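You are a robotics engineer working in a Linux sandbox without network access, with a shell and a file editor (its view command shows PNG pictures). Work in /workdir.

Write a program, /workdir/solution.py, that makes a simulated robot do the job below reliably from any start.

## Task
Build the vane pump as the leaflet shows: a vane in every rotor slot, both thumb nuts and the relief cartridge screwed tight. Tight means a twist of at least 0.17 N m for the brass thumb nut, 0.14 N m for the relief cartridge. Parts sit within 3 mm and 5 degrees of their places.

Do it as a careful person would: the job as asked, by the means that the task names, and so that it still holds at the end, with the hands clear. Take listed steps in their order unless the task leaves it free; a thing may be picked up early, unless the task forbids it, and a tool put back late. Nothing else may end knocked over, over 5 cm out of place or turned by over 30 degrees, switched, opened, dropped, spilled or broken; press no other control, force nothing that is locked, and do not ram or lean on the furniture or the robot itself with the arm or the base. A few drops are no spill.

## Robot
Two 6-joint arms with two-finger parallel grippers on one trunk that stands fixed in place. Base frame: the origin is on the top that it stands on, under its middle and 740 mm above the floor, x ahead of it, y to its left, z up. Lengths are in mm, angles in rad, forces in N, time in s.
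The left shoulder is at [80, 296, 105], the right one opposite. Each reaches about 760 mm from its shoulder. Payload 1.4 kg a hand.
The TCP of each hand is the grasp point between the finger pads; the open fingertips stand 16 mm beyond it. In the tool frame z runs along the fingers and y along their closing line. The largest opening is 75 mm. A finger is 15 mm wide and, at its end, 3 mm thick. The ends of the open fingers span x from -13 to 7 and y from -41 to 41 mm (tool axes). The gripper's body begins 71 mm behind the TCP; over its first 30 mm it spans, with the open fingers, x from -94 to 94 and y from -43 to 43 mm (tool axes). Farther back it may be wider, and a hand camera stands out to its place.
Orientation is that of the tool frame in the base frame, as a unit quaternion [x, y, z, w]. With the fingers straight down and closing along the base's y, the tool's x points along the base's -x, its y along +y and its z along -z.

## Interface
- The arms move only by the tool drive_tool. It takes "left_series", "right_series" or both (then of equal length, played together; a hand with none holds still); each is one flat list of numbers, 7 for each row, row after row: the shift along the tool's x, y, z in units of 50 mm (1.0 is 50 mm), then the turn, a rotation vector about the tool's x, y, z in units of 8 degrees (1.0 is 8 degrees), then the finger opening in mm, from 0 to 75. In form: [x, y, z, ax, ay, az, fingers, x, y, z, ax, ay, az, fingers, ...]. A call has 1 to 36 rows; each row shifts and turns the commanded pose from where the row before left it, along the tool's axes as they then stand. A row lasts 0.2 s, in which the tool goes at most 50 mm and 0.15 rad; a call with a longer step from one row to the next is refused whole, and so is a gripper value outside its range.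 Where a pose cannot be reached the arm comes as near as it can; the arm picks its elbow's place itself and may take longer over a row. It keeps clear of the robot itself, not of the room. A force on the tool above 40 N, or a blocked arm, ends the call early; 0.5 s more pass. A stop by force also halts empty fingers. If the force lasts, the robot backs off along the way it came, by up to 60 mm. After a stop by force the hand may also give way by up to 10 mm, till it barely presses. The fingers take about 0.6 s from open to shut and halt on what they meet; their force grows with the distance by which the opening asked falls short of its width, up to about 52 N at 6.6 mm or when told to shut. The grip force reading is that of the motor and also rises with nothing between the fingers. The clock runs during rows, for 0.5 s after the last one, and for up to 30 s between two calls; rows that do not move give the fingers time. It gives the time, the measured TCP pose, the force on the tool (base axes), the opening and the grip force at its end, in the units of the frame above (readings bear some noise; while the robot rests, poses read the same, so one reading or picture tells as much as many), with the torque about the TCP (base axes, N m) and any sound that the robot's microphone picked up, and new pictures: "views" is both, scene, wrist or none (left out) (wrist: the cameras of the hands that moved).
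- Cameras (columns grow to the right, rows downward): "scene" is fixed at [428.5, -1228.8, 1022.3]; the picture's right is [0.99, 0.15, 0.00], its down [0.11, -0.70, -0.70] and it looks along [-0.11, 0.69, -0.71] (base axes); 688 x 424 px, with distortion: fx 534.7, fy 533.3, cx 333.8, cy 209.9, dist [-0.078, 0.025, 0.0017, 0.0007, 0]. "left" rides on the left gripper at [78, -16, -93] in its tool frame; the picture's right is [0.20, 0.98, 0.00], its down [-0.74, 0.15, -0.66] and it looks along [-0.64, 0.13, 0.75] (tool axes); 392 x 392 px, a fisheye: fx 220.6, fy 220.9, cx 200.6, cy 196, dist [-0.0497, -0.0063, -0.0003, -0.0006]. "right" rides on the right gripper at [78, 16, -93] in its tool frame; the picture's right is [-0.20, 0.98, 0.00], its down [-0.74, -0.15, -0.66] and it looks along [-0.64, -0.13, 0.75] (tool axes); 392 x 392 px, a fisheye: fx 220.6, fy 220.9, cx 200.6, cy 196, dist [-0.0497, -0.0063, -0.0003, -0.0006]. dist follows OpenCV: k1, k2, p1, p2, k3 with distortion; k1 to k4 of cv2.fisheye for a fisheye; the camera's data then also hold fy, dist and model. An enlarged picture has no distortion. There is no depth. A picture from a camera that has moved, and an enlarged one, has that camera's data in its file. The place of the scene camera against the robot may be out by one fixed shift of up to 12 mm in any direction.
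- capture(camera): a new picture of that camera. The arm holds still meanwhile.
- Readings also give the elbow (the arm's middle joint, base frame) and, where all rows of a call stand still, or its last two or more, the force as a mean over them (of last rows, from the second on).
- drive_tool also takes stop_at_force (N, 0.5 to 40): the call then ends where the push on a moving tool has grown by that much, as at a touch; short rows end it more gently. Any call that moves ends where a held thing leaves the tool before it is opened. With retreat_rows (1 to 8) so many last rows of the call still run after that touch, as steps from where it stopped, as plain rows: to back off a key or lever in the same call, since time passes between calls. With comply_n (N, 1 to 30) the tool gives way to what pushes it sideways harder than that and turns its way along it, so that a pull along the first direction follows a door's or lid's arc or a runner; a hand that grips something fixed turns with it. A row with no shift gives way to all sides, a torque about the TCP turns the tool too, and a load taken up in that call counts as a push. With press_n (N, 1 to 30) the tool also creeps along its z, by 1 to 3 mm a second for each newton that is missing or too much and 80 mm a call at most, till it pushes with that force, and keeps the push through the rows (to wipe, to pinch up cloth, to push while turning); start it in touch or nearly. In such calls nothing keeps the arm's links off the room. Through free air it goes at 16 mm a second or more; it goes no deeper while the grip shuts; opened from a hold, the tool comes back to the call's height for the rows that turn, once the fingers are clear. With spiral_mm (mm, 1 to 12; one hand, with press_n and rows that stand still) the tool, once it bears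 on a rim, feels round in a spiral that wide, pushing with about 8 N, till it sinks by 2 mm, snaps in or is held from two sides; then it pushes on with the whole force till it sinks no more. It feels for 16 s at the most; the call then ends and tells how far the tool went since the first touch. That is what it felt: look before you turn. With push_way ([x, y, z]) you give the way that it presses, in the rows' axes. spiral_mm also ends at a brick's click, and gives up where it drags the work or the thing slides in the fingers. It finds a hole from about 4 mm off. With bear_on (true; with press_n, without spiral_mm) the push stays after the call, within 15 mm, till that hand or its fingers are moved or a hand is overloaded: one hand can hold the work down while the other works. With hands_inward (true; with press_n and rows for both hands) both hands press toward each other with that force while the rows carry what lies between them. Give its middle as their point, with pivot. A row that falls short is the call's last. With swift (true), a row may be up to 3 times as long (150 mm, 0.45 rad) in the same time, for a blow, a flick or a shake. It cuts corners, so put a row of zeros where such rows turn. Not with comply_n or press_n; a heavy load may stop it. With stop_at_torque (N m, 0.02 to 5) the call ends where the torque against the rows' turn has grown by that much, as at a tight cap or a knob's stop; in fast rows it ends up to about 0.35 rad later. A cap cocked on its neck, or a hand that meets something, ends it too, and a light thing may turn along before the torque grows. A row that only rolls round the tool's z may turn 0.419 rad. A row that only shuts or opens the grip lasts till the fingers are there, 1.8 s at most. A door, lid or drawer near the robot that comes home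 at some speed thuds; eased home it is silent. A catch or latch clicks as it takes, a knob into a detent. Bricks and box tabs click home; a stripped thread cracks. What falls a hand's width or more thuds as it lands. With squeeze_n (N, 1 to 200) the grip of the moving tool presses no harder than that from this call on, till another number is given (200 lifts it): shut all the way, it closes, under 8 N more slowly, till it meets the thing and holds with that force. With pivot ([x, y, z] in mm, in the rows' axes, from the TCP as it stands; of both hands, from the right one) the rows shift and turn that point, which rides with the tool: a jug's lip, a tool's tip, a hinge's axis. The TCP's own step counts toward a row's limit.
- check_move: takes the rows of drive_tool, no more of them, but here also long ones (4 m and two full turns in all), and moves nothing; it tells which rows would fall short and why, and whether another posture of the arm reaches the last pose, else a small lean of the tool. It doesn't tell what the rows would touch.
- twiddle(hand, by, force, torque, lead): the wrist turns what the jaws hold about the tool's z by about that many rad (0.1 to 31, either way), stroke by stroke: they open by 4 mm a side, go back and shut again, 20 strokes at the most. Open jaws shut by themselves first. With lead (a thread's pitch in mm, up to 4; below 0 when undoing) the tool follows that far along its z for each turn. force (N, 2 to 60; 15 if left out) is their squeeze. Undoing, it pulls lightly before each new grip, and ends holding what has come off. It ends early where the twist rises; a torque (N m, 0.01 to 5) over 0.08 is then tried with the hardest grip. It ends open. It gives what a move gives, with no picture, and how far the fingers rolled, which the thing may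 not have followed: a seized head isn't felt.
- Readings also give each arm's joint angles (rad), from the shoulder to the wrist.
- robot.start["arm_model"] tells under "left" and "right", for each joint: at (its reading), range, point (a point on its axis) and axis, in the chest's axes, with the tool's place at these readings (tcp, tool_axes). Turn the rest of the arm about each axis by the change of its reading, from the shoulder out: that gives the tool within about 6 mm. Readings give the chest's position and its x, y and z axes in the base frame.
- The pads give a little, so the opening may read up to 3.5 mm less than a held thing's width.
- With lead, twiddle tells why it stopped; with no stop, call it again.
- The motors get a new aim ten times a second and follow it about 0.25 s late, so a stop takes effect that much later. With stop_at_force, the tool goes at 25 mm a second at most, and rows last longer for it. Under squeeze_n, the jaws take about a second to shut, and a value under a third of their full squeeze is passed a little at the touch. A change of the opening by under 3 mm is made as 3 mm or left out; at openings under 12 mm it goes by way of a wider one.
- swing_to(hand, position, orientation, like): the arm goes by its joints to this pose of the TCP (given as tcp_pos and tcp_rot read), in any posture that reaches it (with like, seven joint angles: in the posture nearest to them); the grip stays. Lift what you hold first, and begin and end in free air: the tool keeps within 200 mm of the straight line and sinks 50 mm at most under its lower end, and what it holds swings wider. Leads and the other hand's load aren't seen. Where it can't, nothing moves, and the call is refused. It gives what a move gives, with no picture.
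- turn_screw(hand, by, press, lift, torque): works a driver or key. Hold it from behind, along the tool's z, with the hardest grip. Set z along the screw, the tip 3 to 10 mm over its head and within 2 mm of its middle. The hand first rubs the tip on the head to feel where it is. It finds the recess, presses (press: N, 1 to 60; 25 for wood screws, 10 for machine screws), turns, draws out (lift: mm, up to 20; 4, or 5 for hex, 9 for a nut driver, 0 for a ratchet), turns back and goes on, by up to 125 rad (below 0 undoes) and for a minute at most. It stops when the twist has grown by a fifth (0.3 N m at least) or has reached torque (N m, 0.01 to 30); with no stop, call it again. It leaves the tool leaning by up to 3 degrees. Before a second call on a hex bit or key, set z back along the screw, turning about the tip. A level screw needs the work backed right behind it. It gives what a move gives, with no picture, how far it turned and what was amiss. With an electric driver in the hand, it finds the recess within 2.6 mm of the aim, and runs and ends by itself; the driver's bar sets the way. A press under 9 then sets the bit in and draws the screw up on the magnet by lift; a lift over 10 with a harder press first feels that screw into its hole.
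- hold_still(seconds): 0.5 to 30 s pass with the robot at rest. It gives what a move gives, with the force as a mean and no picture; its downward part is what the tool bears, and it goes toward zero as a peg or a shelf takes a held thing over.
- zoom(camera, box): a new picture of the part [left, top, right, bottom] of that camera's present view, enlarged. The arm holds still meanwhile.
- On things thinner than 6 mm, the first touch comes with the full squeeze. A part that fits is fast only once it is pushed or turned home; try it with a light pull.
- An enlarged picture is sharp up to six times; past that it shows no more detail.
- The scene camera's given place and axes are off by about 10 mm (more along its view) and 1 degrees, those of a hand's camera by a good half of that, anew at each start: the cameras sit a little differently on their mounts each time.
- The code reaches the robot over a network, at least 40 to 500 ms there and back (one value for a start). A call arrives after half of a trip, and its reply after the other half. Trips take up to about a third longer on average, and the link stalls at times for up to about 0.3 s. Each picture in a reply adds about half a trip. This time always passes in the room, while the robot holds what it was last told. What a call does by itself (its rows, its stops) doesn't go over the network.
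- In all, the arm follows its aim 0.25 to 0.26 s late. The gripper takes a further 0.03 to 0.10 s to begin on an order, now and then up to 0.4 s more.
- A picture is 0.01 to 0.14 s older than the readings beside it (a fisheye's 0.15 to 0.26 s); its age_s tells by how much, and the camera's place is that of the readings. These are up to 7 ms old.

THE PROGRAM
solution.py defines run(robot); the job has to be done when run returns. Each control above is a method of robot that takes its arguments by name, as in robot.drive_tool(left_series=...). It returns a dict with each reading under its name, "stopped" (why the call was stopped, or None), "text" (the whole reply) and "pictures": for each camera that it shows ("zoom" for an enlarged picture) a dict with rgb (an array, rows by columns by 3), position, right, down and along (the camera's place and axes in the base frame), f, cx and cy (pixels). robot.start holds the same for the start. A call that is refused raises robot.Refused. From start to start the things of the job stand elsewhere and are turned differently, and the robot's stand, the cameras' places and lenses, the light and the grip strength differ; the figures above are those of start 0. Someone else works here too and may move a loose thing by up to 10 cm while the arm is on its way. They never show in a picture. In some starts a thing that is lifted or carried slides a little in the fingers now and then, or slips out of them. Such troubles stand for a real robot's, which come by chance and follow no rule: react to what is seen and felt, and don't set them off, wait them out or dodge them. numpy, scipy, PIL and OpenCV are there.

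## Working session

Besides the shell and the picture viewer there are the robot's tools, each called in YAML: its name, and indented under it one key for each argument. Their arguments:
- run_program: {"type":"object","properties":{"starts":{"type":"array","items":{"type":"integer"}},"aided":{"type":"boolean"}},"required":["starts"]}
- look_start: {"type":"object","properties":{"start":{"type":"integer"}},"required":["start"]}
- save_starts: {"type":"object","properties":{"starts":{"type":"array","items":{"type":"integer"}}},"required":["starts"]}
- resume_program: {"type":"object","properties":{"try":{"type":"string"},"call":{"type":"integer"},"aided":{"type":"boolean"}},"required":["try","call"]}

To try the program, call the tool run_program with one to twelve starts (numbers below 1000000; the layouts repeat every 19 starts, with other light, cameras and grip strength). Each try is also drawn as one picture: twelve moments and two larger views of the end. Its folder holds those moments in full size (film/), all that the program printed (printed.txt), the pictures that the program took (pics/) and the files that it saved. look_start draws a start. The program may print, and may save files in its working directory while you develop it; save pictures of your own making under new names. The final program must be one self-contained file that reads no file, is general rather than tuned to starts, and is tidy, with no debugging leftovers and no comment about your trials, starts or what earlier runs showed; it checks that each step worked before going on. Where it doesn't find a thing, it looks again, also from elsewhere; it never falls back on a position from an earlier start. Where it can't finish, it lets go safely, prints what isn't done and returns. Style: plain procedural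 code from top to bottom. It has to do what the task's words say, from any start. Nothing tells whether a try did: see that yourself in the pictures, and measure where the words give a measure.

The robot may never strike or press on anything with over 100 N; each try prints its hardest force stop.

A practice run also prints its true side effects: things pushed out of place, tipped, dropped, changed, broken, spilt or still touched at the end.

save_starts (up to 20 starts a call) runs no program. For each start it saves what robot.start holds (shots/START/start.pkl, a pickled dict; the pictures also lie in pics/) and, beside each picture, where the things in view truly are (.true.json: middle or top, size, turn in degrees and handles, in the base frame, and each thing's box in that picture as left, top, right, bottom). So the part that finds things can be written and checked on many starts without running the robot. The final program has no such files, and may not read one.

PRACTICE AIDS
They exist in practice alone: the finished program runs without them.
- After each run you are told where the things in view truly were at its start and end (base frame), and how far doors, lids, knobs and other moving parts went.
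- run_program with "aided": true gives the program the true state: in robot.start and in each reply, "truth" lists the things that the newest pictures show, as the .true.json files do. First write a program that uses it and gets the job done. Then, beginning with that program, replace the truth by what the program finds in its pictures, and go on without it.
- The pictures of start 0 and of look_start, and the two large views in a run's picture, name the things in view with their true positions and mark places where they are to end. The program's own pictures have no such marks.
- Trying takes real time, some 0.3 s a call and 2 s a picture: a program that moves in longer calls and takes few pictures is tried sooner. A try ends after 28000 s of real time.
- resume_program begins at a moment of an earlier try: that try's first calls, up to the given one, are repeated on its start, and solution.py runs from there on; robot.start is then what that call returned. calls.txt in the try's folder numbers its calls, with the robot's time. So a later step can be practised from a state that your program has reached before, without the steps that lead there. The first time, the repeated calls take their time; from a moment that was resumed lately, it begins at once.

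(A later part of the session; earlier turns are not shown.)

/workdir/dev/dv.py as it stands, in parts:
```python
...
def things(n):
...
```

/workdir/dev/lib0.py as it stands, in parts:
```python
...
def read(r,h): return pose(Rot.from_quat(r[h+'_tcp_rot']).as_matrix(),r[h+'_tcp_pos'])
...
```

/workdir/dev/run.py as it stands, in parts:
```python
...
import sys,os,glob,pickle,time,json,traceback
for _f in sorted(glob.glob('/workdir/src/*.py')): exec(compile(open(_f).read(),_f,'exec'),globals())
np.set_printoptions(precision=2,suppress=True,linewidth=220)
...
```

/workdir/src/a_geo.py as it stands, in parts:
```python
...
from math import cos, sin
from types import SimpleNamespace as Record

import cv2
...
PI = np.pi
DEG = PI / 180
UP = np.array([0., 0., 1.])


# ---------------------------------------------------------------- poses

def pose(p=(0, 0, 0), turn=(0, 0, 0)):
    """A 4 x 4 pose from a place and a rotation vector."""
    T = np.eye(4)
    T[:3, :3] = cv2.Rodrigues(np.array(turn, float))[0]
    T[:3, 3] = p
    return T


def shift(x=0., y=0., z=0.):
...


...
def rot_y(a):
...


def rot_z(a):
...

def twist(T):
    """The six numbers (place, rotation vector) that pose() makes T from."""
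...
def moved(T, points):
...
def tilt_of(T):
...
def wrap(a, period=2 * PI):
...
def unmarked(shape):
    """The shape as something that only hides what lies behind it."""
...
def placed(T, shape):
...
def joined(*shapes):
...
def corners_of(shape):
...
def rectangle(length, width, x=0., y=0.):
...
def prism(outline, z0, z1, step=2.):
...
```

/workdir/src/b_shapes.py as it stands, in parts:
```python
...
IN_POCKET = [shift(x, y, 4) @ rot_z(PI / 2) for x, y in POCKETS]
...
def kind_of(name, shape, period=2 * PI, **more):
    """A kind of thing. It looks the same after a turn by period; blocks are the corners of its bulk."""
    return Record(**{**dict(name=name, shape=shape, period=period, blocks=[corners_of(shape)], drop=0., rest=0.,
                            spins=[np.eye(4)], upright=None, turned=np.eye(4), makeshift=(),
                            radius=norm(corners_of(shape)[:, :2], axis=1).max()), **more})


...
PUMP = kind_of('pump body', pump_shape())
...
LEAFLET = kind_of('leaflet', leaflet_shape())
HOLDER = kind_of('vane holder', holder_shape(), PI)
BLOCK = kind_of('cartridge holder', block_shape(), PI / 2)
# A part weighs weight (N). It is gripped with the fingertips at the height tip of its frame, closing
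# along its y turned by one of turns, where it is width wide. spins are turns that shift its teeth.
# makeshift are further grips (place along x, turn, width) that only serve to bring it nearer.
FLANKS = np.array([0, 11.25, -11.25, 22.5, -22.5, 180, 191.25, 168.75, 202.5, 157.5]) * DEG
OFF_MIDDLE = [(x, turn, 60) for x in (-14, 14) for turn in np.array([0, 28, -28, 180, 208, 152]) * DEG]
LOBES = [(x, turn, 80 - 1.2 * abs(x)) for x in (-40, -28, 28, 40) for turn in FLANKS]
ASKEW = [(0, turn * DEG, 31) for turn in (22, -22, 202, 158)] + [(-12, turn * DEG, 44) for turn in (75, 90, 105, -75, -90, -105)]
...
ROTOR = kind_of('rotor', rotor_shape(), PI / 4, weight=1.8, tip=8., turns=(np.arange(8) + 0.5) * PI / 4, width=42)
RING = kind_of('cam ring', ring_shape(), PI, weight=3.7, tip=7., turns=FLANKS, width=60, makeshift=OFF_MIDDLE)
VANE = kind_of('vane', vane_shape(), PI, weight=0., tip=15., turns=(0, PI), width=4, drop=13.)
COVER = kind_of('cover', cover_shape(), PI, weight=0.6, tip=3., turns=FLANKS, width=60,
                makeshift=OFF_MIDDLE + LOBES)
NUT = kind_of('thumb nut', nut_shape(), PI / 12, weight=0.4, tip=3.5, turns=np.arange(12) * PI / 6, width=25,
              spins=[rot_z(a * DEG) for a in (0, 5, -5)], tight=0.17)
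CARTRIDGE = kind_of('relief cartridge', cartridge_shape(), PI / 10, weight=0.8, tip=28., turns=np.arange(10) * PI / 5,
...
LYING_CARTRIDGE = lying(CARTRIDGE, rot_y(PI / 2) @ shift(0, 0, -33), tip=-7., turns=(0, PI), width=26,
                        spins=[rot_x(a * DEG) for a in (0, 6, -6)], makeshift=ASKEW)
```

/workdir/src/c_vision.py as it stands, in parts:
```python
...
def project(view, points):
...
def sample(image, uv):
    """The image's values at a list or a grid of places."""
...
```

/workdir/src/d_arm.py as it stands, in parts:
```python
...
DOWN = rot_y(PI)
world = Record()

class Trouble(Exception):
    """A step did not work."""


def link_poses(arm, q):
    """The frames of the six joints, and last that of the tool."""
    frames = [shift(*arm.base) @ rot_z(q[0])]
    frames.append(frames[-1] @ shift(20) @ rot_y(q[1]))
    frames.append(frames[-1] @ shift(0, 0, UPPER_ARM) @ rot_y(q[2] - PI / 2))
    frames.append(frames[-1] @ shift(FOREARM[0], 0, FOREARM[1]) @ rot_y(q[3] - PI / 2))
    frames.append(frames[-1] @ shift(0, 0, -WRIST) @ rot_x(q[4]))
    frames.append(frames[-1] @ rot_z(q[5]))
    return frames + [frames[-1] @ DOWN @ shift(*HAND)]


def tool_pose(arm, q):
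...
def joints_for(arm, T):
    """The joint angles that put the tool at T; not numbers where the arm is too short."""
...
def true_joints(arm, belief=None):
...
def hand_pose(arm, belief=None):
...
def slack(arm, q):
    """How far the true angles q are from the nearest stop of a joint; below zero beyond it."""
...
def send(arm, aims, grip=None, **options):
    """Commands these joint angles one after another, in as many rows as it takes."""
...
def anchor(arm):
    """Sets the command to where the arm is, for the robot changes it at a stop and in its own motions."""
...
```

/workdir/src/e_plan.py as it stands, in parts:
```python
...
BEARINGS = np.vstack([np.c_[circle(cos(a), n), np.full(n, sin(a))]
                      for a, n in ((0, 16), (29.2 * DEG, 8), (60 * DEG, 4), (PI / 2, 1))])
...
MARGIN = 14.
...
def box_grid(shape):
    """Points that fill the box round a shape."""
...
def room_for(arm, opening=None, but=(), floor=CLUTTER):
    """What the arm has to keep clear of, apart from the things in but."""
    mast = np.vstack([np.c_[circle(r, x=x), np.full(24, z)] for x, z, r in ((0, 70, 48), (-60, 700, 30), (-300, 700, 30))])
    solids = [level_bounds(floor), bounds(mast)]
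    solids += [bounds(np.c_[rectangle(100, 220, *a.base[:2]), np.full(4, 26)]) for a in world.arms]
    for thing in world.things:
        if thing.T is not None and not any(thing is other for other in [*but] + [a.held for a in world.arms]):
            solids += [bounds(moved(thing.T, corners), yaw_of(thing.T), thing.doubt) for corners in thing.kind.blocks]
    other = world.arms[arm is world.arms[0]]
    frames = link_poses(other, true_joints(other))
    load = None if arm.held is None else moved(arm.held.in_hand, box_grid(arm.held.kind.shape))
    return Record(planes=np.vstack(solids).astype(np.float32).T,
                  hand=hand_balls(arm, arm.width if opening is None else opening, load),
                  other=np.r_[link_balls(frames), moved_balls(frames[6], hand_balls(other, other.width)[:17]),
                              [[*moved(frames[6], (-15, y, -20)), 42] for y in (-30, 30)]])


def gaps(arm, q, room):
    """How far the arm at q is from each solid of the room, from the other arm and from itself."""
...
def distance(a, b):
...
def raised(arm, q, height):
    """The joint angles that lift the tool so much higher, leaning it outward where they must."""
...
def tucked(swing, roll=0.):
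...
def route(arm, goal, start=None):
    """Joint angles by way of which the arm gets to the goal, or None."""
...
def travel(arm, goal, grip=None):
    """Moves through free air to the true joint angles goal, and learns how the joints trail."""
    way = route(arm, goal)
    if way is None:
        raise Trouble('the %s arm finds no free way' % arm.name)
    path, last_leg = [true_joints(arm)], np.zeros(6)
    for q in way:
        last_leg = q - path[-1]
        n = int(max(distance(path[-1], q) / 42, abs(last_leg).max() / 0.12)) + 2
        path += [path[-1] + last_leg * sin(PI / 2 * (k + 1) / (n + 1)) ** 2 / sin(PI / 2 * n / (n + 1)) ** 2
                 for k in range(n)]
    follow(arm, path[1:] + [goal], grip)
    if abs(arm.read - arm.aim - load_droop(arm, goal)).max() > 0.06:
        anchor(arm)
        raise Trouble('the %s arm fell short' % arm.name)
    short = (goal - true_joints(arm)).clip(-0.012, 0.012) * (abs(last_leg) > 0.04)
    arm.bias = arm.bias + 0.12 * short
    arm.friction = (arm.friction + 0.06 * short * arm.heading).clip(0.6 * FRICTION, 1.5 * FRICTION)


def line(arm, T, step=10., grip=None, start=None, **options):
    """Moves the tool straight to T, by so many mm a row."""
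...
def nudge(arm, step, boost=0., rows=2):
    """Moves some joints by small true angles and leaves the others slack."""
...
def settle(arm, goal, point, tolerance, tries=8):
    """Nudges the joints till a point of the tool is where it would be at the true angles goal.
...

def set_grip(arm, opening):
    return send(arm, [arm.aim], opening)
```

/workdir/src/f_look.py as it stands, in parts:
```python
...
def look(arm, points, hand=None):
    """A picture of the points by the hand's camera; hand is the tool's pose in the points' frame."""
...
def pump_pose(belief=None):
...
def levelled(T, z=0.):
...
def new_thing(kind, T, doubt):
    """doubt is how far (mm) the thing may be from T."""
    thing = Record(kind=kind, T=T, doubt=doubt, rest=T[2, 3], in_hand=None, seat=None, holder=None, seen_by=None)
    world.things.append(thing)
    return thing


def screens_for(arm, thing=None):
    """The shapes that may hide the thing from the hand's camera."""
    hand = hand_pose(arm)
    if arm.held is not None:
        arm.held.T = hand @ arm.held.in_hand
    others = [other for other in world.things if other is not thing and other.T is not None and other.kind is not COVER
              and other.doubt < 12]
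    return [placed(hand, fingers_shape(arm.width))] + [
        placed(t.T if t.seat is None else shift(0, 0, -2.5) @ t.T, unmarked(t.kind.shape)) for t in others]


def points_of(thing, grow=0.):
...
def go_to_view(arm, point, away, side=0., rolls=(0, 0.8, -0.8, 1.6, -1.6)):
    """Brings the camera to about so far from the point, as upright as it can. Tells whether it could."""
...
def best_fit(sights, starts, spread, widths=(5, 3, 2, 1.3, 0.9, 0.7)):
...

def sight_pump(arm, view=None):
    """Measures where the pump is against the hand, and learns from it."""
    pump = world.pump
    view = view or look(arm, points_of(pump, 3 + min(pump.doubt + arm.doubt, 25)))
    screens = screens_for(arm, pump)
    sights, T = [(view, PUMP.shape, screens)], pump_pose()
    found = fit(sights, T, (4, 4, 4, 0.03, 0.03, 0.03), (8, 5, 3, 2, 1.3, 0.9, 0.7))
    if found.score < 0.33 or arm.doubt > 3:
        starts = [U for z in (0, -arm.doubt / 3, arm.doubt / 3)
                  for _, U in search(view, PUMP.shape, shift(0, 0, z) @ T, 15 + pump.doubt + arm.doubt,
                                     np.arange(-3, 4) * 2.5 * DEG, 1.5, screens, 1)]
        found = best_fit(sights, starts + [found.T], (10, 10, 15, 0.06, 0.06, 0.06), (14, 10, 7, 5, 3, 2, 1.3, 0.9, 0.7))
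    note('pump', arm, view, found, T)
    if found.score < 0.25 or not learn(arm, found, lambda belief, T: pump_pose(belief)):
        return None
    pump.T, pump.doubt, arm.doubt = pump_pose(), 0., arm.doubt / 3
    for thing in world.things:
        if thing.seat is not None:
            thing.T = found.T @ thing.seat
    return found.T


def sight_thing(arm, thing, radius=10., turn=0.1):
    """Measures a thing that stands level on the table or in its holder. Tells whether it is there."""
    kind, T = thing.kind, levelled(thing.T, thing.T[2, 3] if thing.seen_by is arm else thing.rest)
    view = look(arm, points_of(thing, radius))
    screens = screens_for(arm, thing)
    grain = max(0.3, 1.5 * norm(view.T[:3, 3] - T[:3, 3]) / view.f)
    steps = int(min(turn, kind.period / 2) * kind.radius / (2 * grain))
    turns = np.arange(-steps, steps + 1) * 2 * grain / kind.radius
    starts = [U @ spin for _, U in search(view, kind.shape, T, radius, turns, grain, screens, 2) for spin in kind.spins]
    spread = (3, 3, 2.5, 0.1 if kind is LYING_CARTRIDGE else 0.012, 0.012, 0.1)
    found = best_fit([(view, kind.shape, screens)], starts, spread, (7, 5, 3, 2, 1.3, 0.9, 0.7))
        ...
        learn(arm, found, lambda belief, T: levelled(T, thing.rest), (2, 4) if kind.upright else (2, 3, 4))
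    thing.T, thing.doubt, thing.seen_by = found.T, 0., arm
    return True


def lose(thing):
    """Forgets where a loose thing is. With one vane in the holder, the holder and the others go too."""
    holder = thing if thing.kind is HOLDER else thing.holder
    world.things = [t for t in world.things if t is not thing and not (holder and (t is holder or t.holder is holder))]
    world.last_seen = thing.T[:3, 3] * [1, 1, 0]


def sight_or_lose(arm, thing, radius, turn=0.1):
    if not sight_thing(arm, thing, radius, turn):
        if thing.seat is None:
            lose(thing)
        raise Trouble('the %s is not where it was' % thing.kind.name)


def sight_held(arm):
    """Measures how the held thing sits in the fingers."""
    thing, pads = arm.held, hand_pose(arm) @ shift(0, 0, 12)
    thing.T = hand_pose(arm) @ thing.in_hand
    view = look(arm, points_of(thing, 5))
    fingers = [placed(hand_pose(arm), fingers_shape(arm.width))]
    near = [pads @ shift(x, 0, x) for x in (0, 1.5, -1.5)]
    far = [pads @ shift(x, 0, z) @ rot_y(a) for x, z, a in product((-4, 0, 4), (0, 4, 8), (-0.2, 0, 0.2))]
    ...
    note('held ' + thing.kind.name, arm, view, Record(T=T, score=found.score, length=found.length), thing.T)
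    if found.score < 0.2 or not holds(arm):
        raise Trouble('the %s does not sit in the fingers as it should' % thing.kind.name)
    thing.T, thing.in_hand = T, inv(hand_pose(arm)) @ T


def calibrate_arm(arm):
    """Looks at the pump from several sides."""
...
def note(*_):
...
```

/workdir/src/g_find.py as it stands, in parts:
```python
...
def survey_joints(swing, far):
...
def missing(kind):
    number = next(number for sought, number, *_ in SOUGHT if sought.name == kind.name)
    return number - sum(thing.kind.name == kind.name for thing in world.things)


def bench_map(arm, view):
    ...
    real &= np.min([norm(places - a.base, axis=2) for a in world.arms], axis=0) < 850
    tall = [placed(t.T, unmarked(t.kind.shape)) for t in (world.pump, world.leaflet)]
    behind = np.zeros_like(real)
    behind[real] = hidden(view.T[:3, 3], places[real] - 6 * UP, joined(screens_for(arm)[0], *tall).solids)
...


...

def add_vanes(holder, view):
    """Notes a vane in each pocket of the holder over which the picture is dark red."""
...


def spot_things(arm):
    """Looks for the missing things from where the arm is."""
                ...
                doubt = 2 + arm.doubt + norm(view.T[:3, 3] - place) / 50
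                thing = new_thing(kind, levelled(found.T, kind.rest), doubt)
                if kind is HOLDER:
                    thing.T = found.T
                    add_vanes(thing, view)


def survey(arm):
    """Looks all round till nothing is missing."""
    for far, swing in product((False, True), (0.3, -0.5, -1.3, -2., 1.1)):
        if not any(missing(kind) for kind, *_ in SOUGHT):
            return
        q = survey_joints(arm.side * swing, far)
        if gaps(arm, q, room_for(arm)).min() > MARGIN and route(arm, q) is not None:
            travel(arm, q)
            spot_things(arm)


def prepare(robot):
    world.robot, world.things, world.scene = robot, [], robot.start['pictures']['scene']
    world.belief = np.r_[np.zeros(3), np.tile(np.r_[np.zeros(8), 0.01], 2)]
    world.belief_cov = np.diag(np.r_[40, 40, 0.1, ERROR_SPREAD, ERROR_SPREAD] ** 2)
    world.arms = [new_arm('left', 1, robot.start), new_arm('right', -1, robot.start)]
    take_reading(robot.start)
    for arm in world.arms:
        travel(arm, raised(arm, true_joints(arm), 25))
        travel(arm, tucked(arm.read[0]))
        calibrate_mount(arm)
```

```bash
cd /workdir; python - <<'E'
import re
def sub(f,a,b,n=1):
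    s=open(f).read(); assert s.count(a)>=1,(f,a); open(f,'w').write(s.replace(a,b) if n==0 else s.replace(a,b,n))
f='src/f_look.py'
sub(f,'''    """doubt is how far (mm) the thing may be from T."""
    thing = Record(kind=kind, T=T, doubt=doubt, rest=T[2, 3], in_hand=None, seat=None, holder=None, seen_by=None)
    world.things.append(thing)
    return thing
''','''    """doubt is how far (mm) the thing may be from T. A thing in a holder has its seat in the holder's frame."""
    thing = Record(kind=kind, T=T, doubt=doubt, rest=T[2, 3], in_hand=None, holder=None, seat=None, fitted=False,
                   seen_by=None)
    world.things.append(thing)
    return thing


def seen_at(arm, thing, T):
    thing.T, thing.doubt, thing.seen_by = T, 0., arm
    for other in world.things:
        if other.holder is thing:
            seen_at(arm, other, T @ other.seat)
''')
sub(f,"placed(t.T if t.seat is None else shift(0, 0, -2.5) @ t.T, unmarked(t.kind.shape))","placed(shift(0, 0, -2.5 * t.fitted) @ t.T, unmarked(t.kind.shape))")
sub(f,'''    pump.T, pump.doubt, arm.doubt = pump_pose(), 0., arm.doubt / 3
    for thing in world.things:
        if thing.seat is not None:
            thing.T = found.T @ thing.seat
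    return found.T
''','''    seen_at(arm, pump, found.T)
    arm.doubt /= 3
    return True
''')
sub(f,'''def sight_pump(arm, view=None):
    """Measures where the pump is against the hand, and learns from it."""
    pump = world.pump
    view = view or look(arm, points_of(pump, 3 + min(pump.doubt + arm.doubt, 25)))
''','''def sight_pump(arm):
    """Measures where the pump is against the hand, and learns from it. Tells whether it was seen."""
    pump = world.pump
    pump.T = pump_pose()
    view = look(arm, points_of(pump, 3 + min(pump.doubt + arm.doubt, 25)))
''')
sub(f,'''lambda belief, T: pump_pose(belief)):
        return None''','''lambda belief, T: pump_pose(belief)):
        return False''')
sub(f,'''    thing.T, thing.doubt, thing.seen_by = found.T, 0., arm
    return True
''','''    seen_at(arm, thing, found.T)
    return True
''')
s=open(f).read()
a=s.index('def lose(thing)');b=s.index('def sight_held')
s=s[:a]+'''def lose(thing):
    """Forgets a thing and what it holds, so that it is looked for again."""
    world.things = [other for other in world.things if other is not thing and other.holder is not thing]
    world.last_seen = thing.T[:3, 3] * [1, 1, 0]
    if thing.holder is not None and thing.holder.kind is HOLDER:
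        thing.holder.doubt = 10.


def sight_or_lose(arm, thing, radius, turn=0.1):
    if not sight_thing(arm, thing, radius, turn):
        if not thing.fitted:
            lose(thing)
        raise Trouble('the %s is not where it was' % thing.kind.name)


def holds(arm):
    """Whether the fingers stand as wide as they did on the thing that they took."""
    return abs(arm.width - arm.held.gripped) < min(3., 0.5 * arm.held.gripped)


'''+s[b:]
open(f,'w').write(s)
sub(f,'''    """Measures how the held thing sits in the fingers."""
    thing, pads''','''    """Measures how the held thing sits in the fingers."""
    if not holds(arm):
        raise Trouble('the %s has slipped out' % arm.held.kind.name)
    thing, pads''')
sub(f,"    if found.score < 0.2 or not holds(arm):\n","    if found.score < 0.2:\n")
f='src/e_plan.py'
sub(f,"    load = None if arm.held is None else moved(arm.held.in_hand, box_grid(arm.held.kind.shape))\n",
"    loaded = not any(arm.held is thing for thing in [None, *but])\n    load = moved(arm.held.in_hand, box_grid(arm.held.kind.shape)) if loaded else None\n")
sub(f,"    way = route(arm, goal)\n    if way is None:","    way = None if np.isnan(goal[0]) else route(arm, goal)\n    if way is None:")
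f='src/b_shapes.py'
sub(f,"BLOCK = kind_of(","HOLDER.blocks = [corners_of(joined(HOLDER.shape, prism(rectangle(124, 51), 12, 28)))]\nBLOCK = kind_of(")
f='src/g_find.py'
s=open(f).read()
a=s.index('def add_vanes');b=s.index('def spot_things')
s=s[:a]+s[b:]
a=s.index("                thing = new_thing(kind, levelled(found.T, kind.rest), doubt)");b=s.index('def prepare')
s=s[:a]+'''                new_thing(kind, levelled(found.T, kind.rest), doubt)


def survey(arm, kinds):
    """Looks all round till none of these kinds is missing."""
    for far, swing in product((False, True), (0.3, -0.5, -1.3, -2., 1.1)):
        q = survey_joints(arm.side * swing, far)
        if any(map(missing, kinds)) and gaps(arm, q, room_for(arm)).min() > MARGIN and route(arm, q) is not None:
            travel(arm, q)
            spot_things(arm)


def vane_shows(view, T):
    """Whether the picture is dark red where the top of a vane at T would be."""
    uv = project(view, moved(T, list(product((-4, -2, 0, 2, 4), (-0.7, 0, 0.7), (23.5,)))))
    r, g, b = np.median(sample(view.rgb, uv), axis=0)
    note('red', r, g, b)
    return r > 1.18 * g


def count_vanes(arm, holder):
    """Notes the vanes that stand in the holder."""
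    view = look(arm, points_of(holder, 20))
    for S in IN_POCKET:
        if vane_shows(view, holder.T @ S):
            vane = new_thing(VANE, holder.T @ S, 0.)
            vane.holder, vane.seat, vane.rest, vane.seen_by = holder, S, S[2, 3], arm


'''+s[b:]
s=s.replace("for t in (world.pump, world.leaflet)]\n    behind","for t in world.things if t.kind in (PUMP, LEAFLET) or t.fitted]\n    behind")
s=s.replace("world.robot, world.things, world.scene = robot, [], robot.start['pictures']['scene']","world.robot, world.things, world.last_seen, world.scene = robot, [], None, robot.start['pictures']['scene']")
open(f,'w').write(s)
E
grep -n "kind in (" src/*.py
```

```text
src/g_find.py:102:    tall = [placed(t.T, unmarked(t.kind.shape)) for t in world.things if t.kind in (PUMP, LEAFLET) or t.fitted]
```

```bash
cd /workdir; python - <<'E'
def sub(f,a,b,n=1):
    s=open(f).read(); assert s.count(a)>=1,(f,a); open(f,'w').write(s.replace(a,b) if n==0 else s.replace(a,b,n))
sub('src/a_geo.py',"from types import SimpleNamespace as Record\n","")
sub('src/a_geo.py','''UP = np.array([0., 0., 1.])
''','''UP = np.array([0., 0., 1.])


class Record:
    """A few named values."""

    def __init__(self, **values):
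        vars(self).update(values)


class Trouble(Exception):
    """A step did not work."""
''')
sub('src/d_arm.py','''

class Trouble(Exception):
    """A step did not work."""
''','')
sub('src/e_plan.py',"        if thing.T is not None and not any(thing is other for other in [*but] + [a.held for a in world.arms]):\n","        if thing not in but and thing.in_hand is None:\n")
sub('src/e_plan.py',"    loaded = not any(arm.held is thing for thing in [None, *but])\n    load = moved(arm.held.in_hand, box_grid(arm.held.kind.shape)) if loaded else None\n",
"    load = None if arm.held in (None, *but) else moved(arm.held.in_hand, box_grid(arm.held.kind.shape))\n")
sub('src/f_look.py','''    others = [other for other in world.things if other is not thing and other.T is not None and other.kind is not COVER
              and other.doubt < 12]
''','''    others = [other for other in world.things if other is not thing and other.kind is not COVER and other.doubt < 12]
''')
sub('src/f_look.py',"if other is not thing and other.holder is not thing]","if thing not in (other, other.holder)]")
E
cat > src/h_hand.py <<'E'


# ---------------------------------------------------------------- taking hold and letting go
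# A grasp holds G, the tool's pose in the frame of the thing, the thing's width there, and a price.

HOVER = 45.
TILTS = np.array([0, 10, -10, 20, -20, 28, -28, 35, -35, 40, -40, 44, -44]) * DEG


def opening_for(width, spare):
    return min(75., max(13., width + 2 * spare))


def grasps_of(kind, tilts=TILTS, makeshift=False):
    """Grasps, each with a price for being tilted or off the thing's middle line."""
    grips = kind.makeshift if makeshift else [(0, turn, kind.width) for turn in kind.turns]
    return [Record(G=shift(x, 0, kind.tip + 5.7 * abs(sin(tilt))) @ rot_z(turn) @ DOWN @ rot_y(tilt) @ shift(0, 0, -16),
                   price=0.3 * (tilt != 0) + abs(x) / 20 + abs(wrap(turn, PI)) * (kind.turns is FLANKS),
                   width=width, seat=None)
            for (x, turn, width), tilt in product(grips, tilts)]


def strain(arm, poses, least):
    """A price for the postures that these tool poses call for; None if a joint has less than least to spare."""
    price = 0
    for T in poses:
        q = joints_for(arm, T) if T[2, 2] < -0.5 else [np.nan]
        spare = slack(arm, q)
        if spare < least:
            return None
        price = max(price, 0.1 * abs(q[5]) + 6 * max(0, 0.06 - spare) + max(0, 0.7 - q[2]) + 2 * (PI - tilt_of(T)))
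    return price


def cheapest(arm, options, spare, but, least):
    """Yields those options in which the arm clears the table, and all else by least, the cheapest first.

    The fingers are open by spare on each side. With least below zero, a joint may be at its stop.
    """
    priced = [(strain(arm, option.poses, 0.012 if least > 0 else -0.008), option) for option in options]
    rooms = {width: room_for(arm, opening_for(width, spare), but, 0) for width in {option.width for option in options}}
    for price, option in sorted(((p + option.price, option) for p, option in priced if p is not None), key=lambda o: o[0]):
        free = np.min([gaps(arm, joints_for(arm, T), rooms[option.width]) for T in option.poses], axis=0)
        if free[0] > min(least, 0.3) and free[1:].min() > least:
            yield Record(price=price, G=option.G, width=option.width, seat=option.seat)


def takes(arm, thing, T, grasps):
    """Yields the grasps by which the arm can take the thing when it is at T."""
    options = [Record(**vars(g), poses=[T @ g.G, T @ g.G @ shift(0, 0, -15), T @ g.G @ shift(0, 0, -HOVER),
                                        shift(0, 0, 14) @ T @ g.G]) for g in grasps]
    return cheapest(arm, options, 7, [thing, thing.holder], 3)


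def puts(arm, thing, seats, rise, grasps, least=0.5):
    """Yields the grasps and seats for which the arm can lower the thing from rise onto the seat."""
    heights = [shift(0, 0, h) for h in np.linspace(thing.kind.drop, rise, 3)]
    options = [Record(G=g.G, price=g.price, width=g.width, seat=seat, poses=[H @ seat @ g.G for H in heights])
               for g, seat in product(grasps, seats)]
    return cheapest(arm, options, 4, [thing] + things_of(HOLDER) * (thing.kind is VANE), least)


def present_grasp(arm):
    return Record(G=inv(arm.held.in_hand), width=arm.held.gripped + 1, price=0)


def park(arm):
    """Draws the arm in and turns it away from the other."""
    for swing in (0.5, 0.9, 0.1, 1.3):
        q = tucked(arm.side * swing)
        if distance(q, true_joints(arm)) < 25:
            return
        if gaps(arm, q, room_for(arm)).min() > MARGIN and route(arm, q) is not None:
            return travel(arm, q)


def pick(arm, thing, grasp):
    """Takes the thing by the grasp and lifts it."""
    name, G = thing.kind.name, grasp.G
    anchor(arm)
    travel(arm, joints_for(arm, thing.T @ G @ shift(0, 0, -HOVER)), opening_for(grasp.width, 7))
    before = thing.T
    sight_or_lose(arm, thing, 8 + thing.doubt)
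    if norm((thing.T - before)[:2, 3]) > 9 and not any(takes(arm, thing, thing.T, [grasp])):
        raise Trouble('the %s lies otherwise than it seemed' % name)
    T = thing.T @ G
    line(arm, T @ shift(0, 0, -22), 12)
    line(arm, shift(0, 0, 2) @ T, 7, start=T @ shift(0, 0, -22))
    sight_or_lose(arm, thing, 4, 0.04)
    T = thing.T @ G
    miss = settle(arm, joints_for(arm, T), (0, 0, 14), (1.3, 0.9, 0.025, 0.025))
    if miss > 3:
        raise Trouble('the fingers did not get round the ' + name)
    set_grip(arm, 0, squeeze_n=200)
    in_hand = inv(hand_pose(arm)) @ thing.T
    note('picked', name, 'miss %.1f' % miss, twist(in_hand @ G), 'width', arm.width, world.reply[arm.name + '_gripper_force'])
    if abs(arm.width - grasp.width + 1) > min(2 + grasp.width / 12, 0.5 * grasp.width):
        thing.doubt = 15.
        raise Trouble('the fingers did not close on the ' + name)
    arm.held, thing.gripped, thing.in_hand, thing.holder = thing, arm.width, shift(0, -in_hand[1, 3]) @ in_hand, None
    line(arm, shift(0, 0, 14) @ T, 5)
    line(arm, shift(0, 0, 8) @ T @ shift(0, 0, -HOVER), 15)
    sight_held(arm)


def release(arm):
    """Notes that the held thing is no longer in the hand, and returns it."""
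    thing, arm.held = arm.held, None
    thing.T, thing.in_hand = hand_pose(arm) @ thing.in_hand, None
    return thing


def lift(arm, rise):
    line(arm, tool_pose(arm, raised(arm, true_joints(arm), rise)), 8)


def let_go(arm, rise):
    """Opens the fingers a little and draws them up and away."""
    width = release(arm).gripped + 1
    send(arm, [arm.read + arm.bias])
    set_grip(arm, opening_for(width, 4))
    lift(arm, rise)


def height_over(arm, seat):
    return (hand_pose(arm) @ arm.held.in_hand)[2, 3] - seat[2, 3]


def dip(arm, depth):
    """Lowers the tool by the shoulder alone, which leaves it in line."""
    reach = norm((hand_pose(arm) - shift(*arm.base))[:2, 3]) - 20
    return nudge(arm, np.array([0, depth / reach, 0, 0, 0, 0]), rows=4)


def dip_till_borne(arm, seat):
    for _ in range(6):
        before = height_over(arm, seat)
        dip(arm, 6)
        if before - height_over(arm, seat) < 2.5:
            return


def lower_to(arm, seat, height, step=5.):
    """Moves the held thing straight up or down to that height over its seat."""
    tool = seat @ inv(arm.held.in_hand)
    line(arm, shift(0, 0, height) @ tool, step, start=shift(0, 0, height_over(arm, seat)) @ tool)


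def carry_over(arm, seat, height):
    travel(arm, joints_for(arm, shift(0, 0, height) @ seat @ inv(arm.held.in_hand)))


def line_up(arm, seat, height, gap, tolerance):
    """Brings the held thing to where a dip by gap leaves it so high over its seat."""
    T = shift(0, 0, height) @ seat @ inv(arm.held.in_hand)
    q = joints_for(arm, T)
    if slack(arm, q) < -0.015:
        raise Trouble('the seat of the %s is out of reach' % arm.held.kind.name)
    q[1] -= gap / (norm(T[:2, 3] - arm.base[:2]) - 20)
    if distance(q, true_joints(arm)) > 9:
        line(arm, tool_pose(arm, q), 5)
    return settle(arm, q, (arm.held.in_hand @ arm.held.kind.turned)[:3, 3], tolerance)


def sight_seat(arm, holder, S):
    """Measures anew where the place S of the holder's frame is."""
    if not (sight_pump(arm) if holder is world.pump else sight_thing(arm, holder, 5)):
        raise Trouble('the %s does not show' % holder.kind.name)
    return holder.T @ S


def offer(arm, holder, S, entry, tolerance):
    """Lines the held thing up over its seat and dips it past the height entry. Returns the seat."""
    for _ in range(4):
        sight_held(arm)
        seat, before = sight_seat(arm, holder, S), arm.read
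        miss = line_up(arm, seat, entry, 3.5, tolerance)
        note('lined', 'miss %.1f' % miss, twist(inv(seat) @ hand_pose(arm) @ arm.held.in_hand), 'moved %.1f' % distance(before, arm.read))
        if distance(before, arm.read) < 1.5:
            break
    dip(arm, height_over(arm, seat) - entry + 6)
    note('dipped', twist(inv(seat) @ hand_pose(arm) @ arm.held.in_hand), 'entry', entry, world.reply[arm.name + '_contact_force'])
    return seat


def insert(arm, holder, S, entry, depth, tolerance):
    """Brings the held thing into its seat, from the height entry down to depth.

    Where it is blocked, it is lifted again. Tells whether it has gone in, or has slipped out over its seat.
    """
    try:
        seat, last = offer(arm, holder, S, entry, tolerance), entry + 0.5
        while depth + 2.3 < (height := height_over(arm, seat)) < last - 3:
            if arm.held.kind is VANE:
                dip(arm, height - depth)
            else:
                lower_to(arm, seat, max(height - 15, depth - 1.5))
            note('lowered', twist(inv(seat) @ hand_pose(arm) @ arm.held.in_hand), world.reply[arm.name + '_contact_force'])
            last = height
        if height > depth + 2.3:
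            lower_to(arm, seat, entry + 7)
        return height <= depth + 2.3
    except Trouble:
        if holds(arm):
            raise
        return True


def set_down(arm, seat):
    """Puts the held thing on the table, or a vane into a pocket of the holder."""
    thing = arm.held
    carry_over(arm, seat, 30)
    if thing.kind is VANE:
        holder = things_of(HOLDER)[0]
        S = inv(holder.T) @ seat
        if not any(insert(arm, holder, S, 8, 0, VANE.tolerance) for _ in range(3)):
            raise Trouble('the vane does not go into a pocket')
        thing.holder, thing.seat = holder, S
    else:
        lower_to(arm, seat, 10, 8)
        dip_till_borne(arm, seat)
    note('set down', twist(inv(seat) @ hand_pose(arm) @ thing.in_hand))
    let_go(arm, 30)
    thing.rest, thing.doubt, thing.seen_by = seat[2, 3], 3., arm


def free_seats(arm, thing):
    """Yields, for each free place that is well within this arm's reach, the ways the thing may stand there."""
    if thing.kind is VANE:
        for holder, S in product(things_of(HOLDER), IN_POCKET):
            if all(norm((holder.T @ S - vane.T)[:3, 3]) > 15 or vane is arm.held for vane in things_of(VANE)):
                yield [holder.T @ S, holder.T @ S @ rot_z(PI)]
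        return
    planes = room_for(arm, but=[thing]).planes
    for r, a in product((300, 260, 340, 220, 380, 420), np.arange(80, -50, -10) * DEG):
        spot = np.r_[arm.base[:2] + r * np.array([cos(a), -arm.side * sin(a)]), thing.kind.rest]
        if (spot @ planes[:3] + planes[3]).reshape(-1, len(BEARINGS)).max(1)[1:].min() > thing.kind.radius + 25:
            yield [shift(*spot) @ rot_z(yaw) for yaw in np.arange(0, 2 * PI, PI / 4 if thing.kind.period < PI else PI / 8)]


def put_back(arm):
    """Sets the held thing down at a free place nearby."""
    thing, here = arm.held, hand_pose(arm)[:2, 3]
    for seats in sorted(free_seats(arm, thing), key=lambda seats: norm(seats[0][:2, 3] - here)):
        for put in puts(arm, thing, seats, 30, [present_grasp(arm)], -1):
            if route(arm, joints_for(arm, shift(0, 0, 30) @ put.seat @ put.G)) is not None:
                return set_down(arm, put.seat)
    raise Trouble('there is no place to put the %s down' % thing.kind.name)
E
cat > src/i_job.py <<'E'


# ---------------------------------------------------------------- fetching parts

def loose(kind):
    return [thing for thing in things_of(kind) if not thing.fitted]


def make_way(arm):
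    """Parks the other arm, and lets this one learn its errors if it hasn't yet."""
    park(other_arm(arm))
    if arm.doubt > 10:
        calibrate_arm(arm)


def look_for(kind):
    """The loose things of this kind. If none is known, it looks where a thing was last lost, and then all round."""
    for arm, all_round in product((world.main, world.helper), (False, True)):
        if not loose(kind):
            make_way(arm)
            if all_round:
                survey(arm, [kind])
            elif world.last_seen is not None and go_to_view(arm, world.last_seen, 330):
                spot_things(arm)
    if not loose(kind):
        raise Trouble('the %s is nowhere to be seen' % kind.name)
    return loose(kind)


def approach(arm, thing):
    """Makes sure where the thing and its neighbours are before the hand comes near. Tells whether it could."""
    if thing.seen_by is arm and thing.doubt < 4:
        return True
    make_way(arm)
    if not go_to_view(arm, thing.T[:3, 3], 230):
        return False
    sight_or_lose(arm, thing, 25 + thing.doubt, 0.2)
    for other in world.things[2:]:
        if other.doubt > 4 and other.holder is None and norm((other.T - thing.T)[:2, 3]) < 90 + other.kind.radius:
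            sight_thing(arm, other, 15 + other.doubt, 0.2)
    return True


def onward_grasps(thing, holder, seats, rise, tilts=TILTS):
    """The grasps by which the main arm can bring the thing onto one of the holder's seats."""
    seats = [holder.T @ S for S in seats]
    best = [next(puts(world.main, thing, seats, rise, [grasp]), None) for grasp in grasps_of(thing.kind, tilts)]
    return [put for put in best if put]


def plan_relay(mover, thing, onward, makeshift):
    """How the mover is to take the thing and set it down, so that the main arm can use one of the grasps onward."""
    grasps = list(islice(takes(mover, thing, thing.T, grasps_of(thing.kind, TILTS, makeshift)), 8))
    plans = []
    for seats in free_seats(world.main, thing) if grasps else ():
        for put in islice(puts(mover, thing, seats, 30, grasps, 8), 24):
            for take in islice(takes(world.main, thing, put.seat, onward), 1):
                plans.append(Record(price=put.price + take.price + 0.6 * (mover is world.helper), mover=mover, put=put))
        if len(plans) > 20:
            break
    return min(plans, key=lambda plan: plan.price, default=None)


def relay(thing, onward):
    """Has one of the arms move the thing to where the main arm can take it by one of the grasps onward."""
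    for makeshift in (False, True):
        for arm in world.arms:
            park(arm)
        plans = [plan_relay(mover, thing, onward, makeshift) for mover in world.arms]
        for mover in [plan.mover for plan in sorted(filter(None, plans), key=lambda plan: plan.price)]:
            approach(mover, thing.holder or thing)
            plan = plan_relay(mover, thing, onward, makeshift)
            if plan:
                note('relay', thing.kind.name, mover.name, 'tilt', 180 - tilt_of(plan.put.G) / DEG, plan.put.width, joints_for(mover, thing.T @ plan.put.G), plan.put.seat[:3, 3])
                pick(mover, thing, plan.put)
                set_down(mover, plan.put.seat)
                return make_way(world.main)
    if thing.seen_by is world.helper or not approach(world.helper, thing.holder or thing):
        raise Trouble('no arm can fetch the ' + thing.kind.name)


def best_seat(holder, seats, rise):
    """The one of the holder's seats onto which the main arm can best lower what it holds."""
    arm = world.main
    for put in puts(arm, arm.held, [holder.T @ S for S in seats], rise, [present_grasp(arm)], -1):
        return min(seats, key=lambda S: norm(holder.T @ S - put.seat))
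    raise Trouble('the %s cannot be fitted as it sits in the fingers' % arm.held.kind.name)


def fetch(thing, holder, seats, rise, tilts=TILTS):
    """Gets the thing into the main hand, by a grasp that serves for one of the holder's seats."""
    arm = world.main
    make_way(arm)
    onward = onward_grasps(thing, holder, seats, rise, tilts)
    for _ in range(4):
        if thing.seen_by is not world.helper or any(takes(arm, thing, thing.T, onward)):
            approach(arm, thing.holder or thing)
        for take in takes(arm, thing, thing.T, onward):
            note('plan', thing.kind.name, 'tilt', 180 - tilt_of(take.G) / DEG, joints_for(arm, thing.T @ take.G), joints_for(arm, take.seat @ take.G))
            make_way(arm)
            return pick(arm, thing, take)
        relay(thing, onward)
    raise Trouble('the %s does not come within reach' % thing.kind.name)


# ---------------------------------------------------------------- fitting parts

def height_on_seat(thing, holder, S, top):
    """Measures how high over its seat the thing sits, up to top. It is lost if it isn't there."""
    arm, kind = world.main, thing.kind
    thing.T = seat = sight_seat(arm, holder, S)
    view = look(arm, np.r_[points_of(thing, 4), points_of(thing, 4) + top * UP])
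    sights = [(view, kind.shape, screens_for(arm, thing))]
    starts = [shift(0, 0, h) @ seat @ spin for h in np.arange(0, top + 2, 2.5) for spin in kind.spins]
    found = best_fit(sights, starts, (0.5, 0.5, 2, 0.02, 0.02, 0.03))
    note('seated ' + kind.name, arm, view, found, seat)
    if found.score < 0.28 or kind is VANE and not vane_shows(view, found.T):
        lose(thing)
        raise Trouble('the %s is not on its seat' % kind.name)
    thing.T, thing.rest, thing.doubt, thing.seen_by = found.T, None, 0., arm
    return (inv(seat) @ found.T)[2, 3]


def leave_fitted(holder, S, top, allowed=2.5):
    """Lets the held thing go and checks that it sits on its seat. If it sits too high, it counts as loose."""
    thing = world.main.held
    let_go(world.main, 22 + top / 2)
    height = height_on_seat(thing, holder, S, top)
    if height > allowed:
        raise Trouble('the %s has stuck %.0f mm over its seat' % (thing.kind.name, height))
    thing.holder, thing.seat, thing.fitted = holder, S, True


def stack(kind, height, top):
    """Puts a part on the pump at that height, over studs or shaft that reach up to top."""
    arm, pump, entry = world.main, world.pump, top - height
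    seats = [shift(0, 0, height) @ rot_z(a) for a in np.arange(0, 2 * PI, kind.period)]
    fetch(look_for(kind)[0], pump, seats, entry + 12)
    for _ in range(6):
        S = best_seat(pump, seats, entry + 12)
        carry_over(arm, pump.T @ S, entry + 12)
        if insert(arm, pump, S, entry, 0, kind.tolerance):
            return leave_fitted(pump, S, entry)
        if kind is ROTOR:  # its square bore fits the shaft only at every second slot
            seats = [S @ rot_z(a) for a in (-PI / 4, PI / 4)]
    raise Trouble('the %s does not go on' % kind.name)


def loose_vanes():
    """The vanes that are still to be fitted; those in the holder come first."""
    if not loose(VANE):
        holder = look_for(HOLDER)[0]
        holder.doubt = max(holder.doubt, 5)
        for arm in (world.main, world.helper):
            if not loose(VANE) and approach(arm, holder):
                count_vanes(arm, holder)
    if not loose(VANE):
        raise Trouble('no more vanes are to be seen')
    return loose(VANE)


def fit_vane():
    """Puts a vane into one of the rotor's empty slots, so that the others stay easy to fill."""
    arm, rotor, vanes = world.main, things_of(ROTOR)[0], loose_vanes()
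    slots = [[rot_z(k * PI / 4) @ shift(15.5) @ rot_z(a) for a in (0, PI)] for k in range(8)]
    slots = [seats for seats in slots
             if all(norm((vane.seat - seats[0])[:2, 3]) > 5 for vane in things_of(VANE) if vane.fitted)]
    make_way(arm)
    onward = [onward_grasps(vanes[0], rotor, seats, 36) for seats in slots]
    best = [[next(takes(arm, vane, vane.T, grasps), None) for grasps in onward] for vane in vanes]
    prices = np.array([[take.price if take else 99 for take in row] for row in best])
    i, j = min(zip(*linear_sum_assignment(prices)), key=lambda pair: prices[pair])
    fetch(vanes[i], rotor, slots[j], 36)
    S = best_seat(rotor, slots[j], 36)
    carry_over(arm, rotor.T @ S, 36)
    if not any(insert(arm, rotor, S, 24, VANE.drop, VANE.tolerance) for _ in range(4)):
        raise Trouble('a vane does not go into its slot')
    leave_fitted(rotor, S, 20)
E
python - <<'E'
def sub(f,a,b,n=1):
    s=open(f).read(); assert s.count(a)>=1,(f,a); open(f,'w').write(s.replace(a,b) if n==0 else s.replace(a,b,n))
f='/workdir/src/'
sub(f+'e_plan.py',"def set_grip(arm, opening):\n    return send(arm, [arm.aim], opening)","def set_grip(arm, opening, **options):\n    return send(arm, [arm.aim], opening, **options)")
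sub(f+'e_plan.py',"    other = world.arms[arm is world.arms[0]]\n","    other = other_arm(arm)\n")
sub(f+'d_arm.py',"def link_poses(arm, q):","def other_arm(arm):\n    return world.arms[arm is world.arms[0]]\n\n\ndef link_poses(arm, q):")
sub(f+'f_look.py',"def seen_at(","def things_of(kind):\n    return [thing for thing in world.things if thing.kind.name == kind.name]\n\n\ndef seen_at(")
sub(f+'g_find.py',"    return number - sum(thing.kind.name == kind.name for thing in world.things)","    return number - len(things_of(kind))")
sub(f+'b_shapes.py',"spins=[np.eye(4)], upright=None, turned=np.eye(4), makeshift=(),","spins=[np.eye(4)], upright=None, turned=np.eye(4), makeshift=(),\n                            tolerance=(0.6, 1.8, 0.02, 0.014),")
sub(f+'b_shapes.py',"width=4, drop=13.)","width=4, drop=14.,\n               tolerance=(0.55, 1.8, 0.02, 0.03))")
sub(f+'b_shapes.py',"(0, 5, -5)], tight=0.17)","(0, 5, -5)], tight=0.17, tolerance=(0.6, 1.8, 0.02, 0.1))")
sub(f+'b_shapes.py',"makeshift=ASKEW)","makeshift=ASKEW, tolerance=(0.7, 1.8, 0.02, 0.1))")
sub(f+'b_shapes.py',"# makeshift are further grips (place along x, turn, width) that only serve to bring it nearer.\n","# makeshift are further grips (place along x, turn, width) that only serve to bring it nearer.\n# It is lined up with its seat within tolerance (sideways, in height, in tilt and in turn), and let go drop over it.\n")
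E
```

```text
(no output)
```

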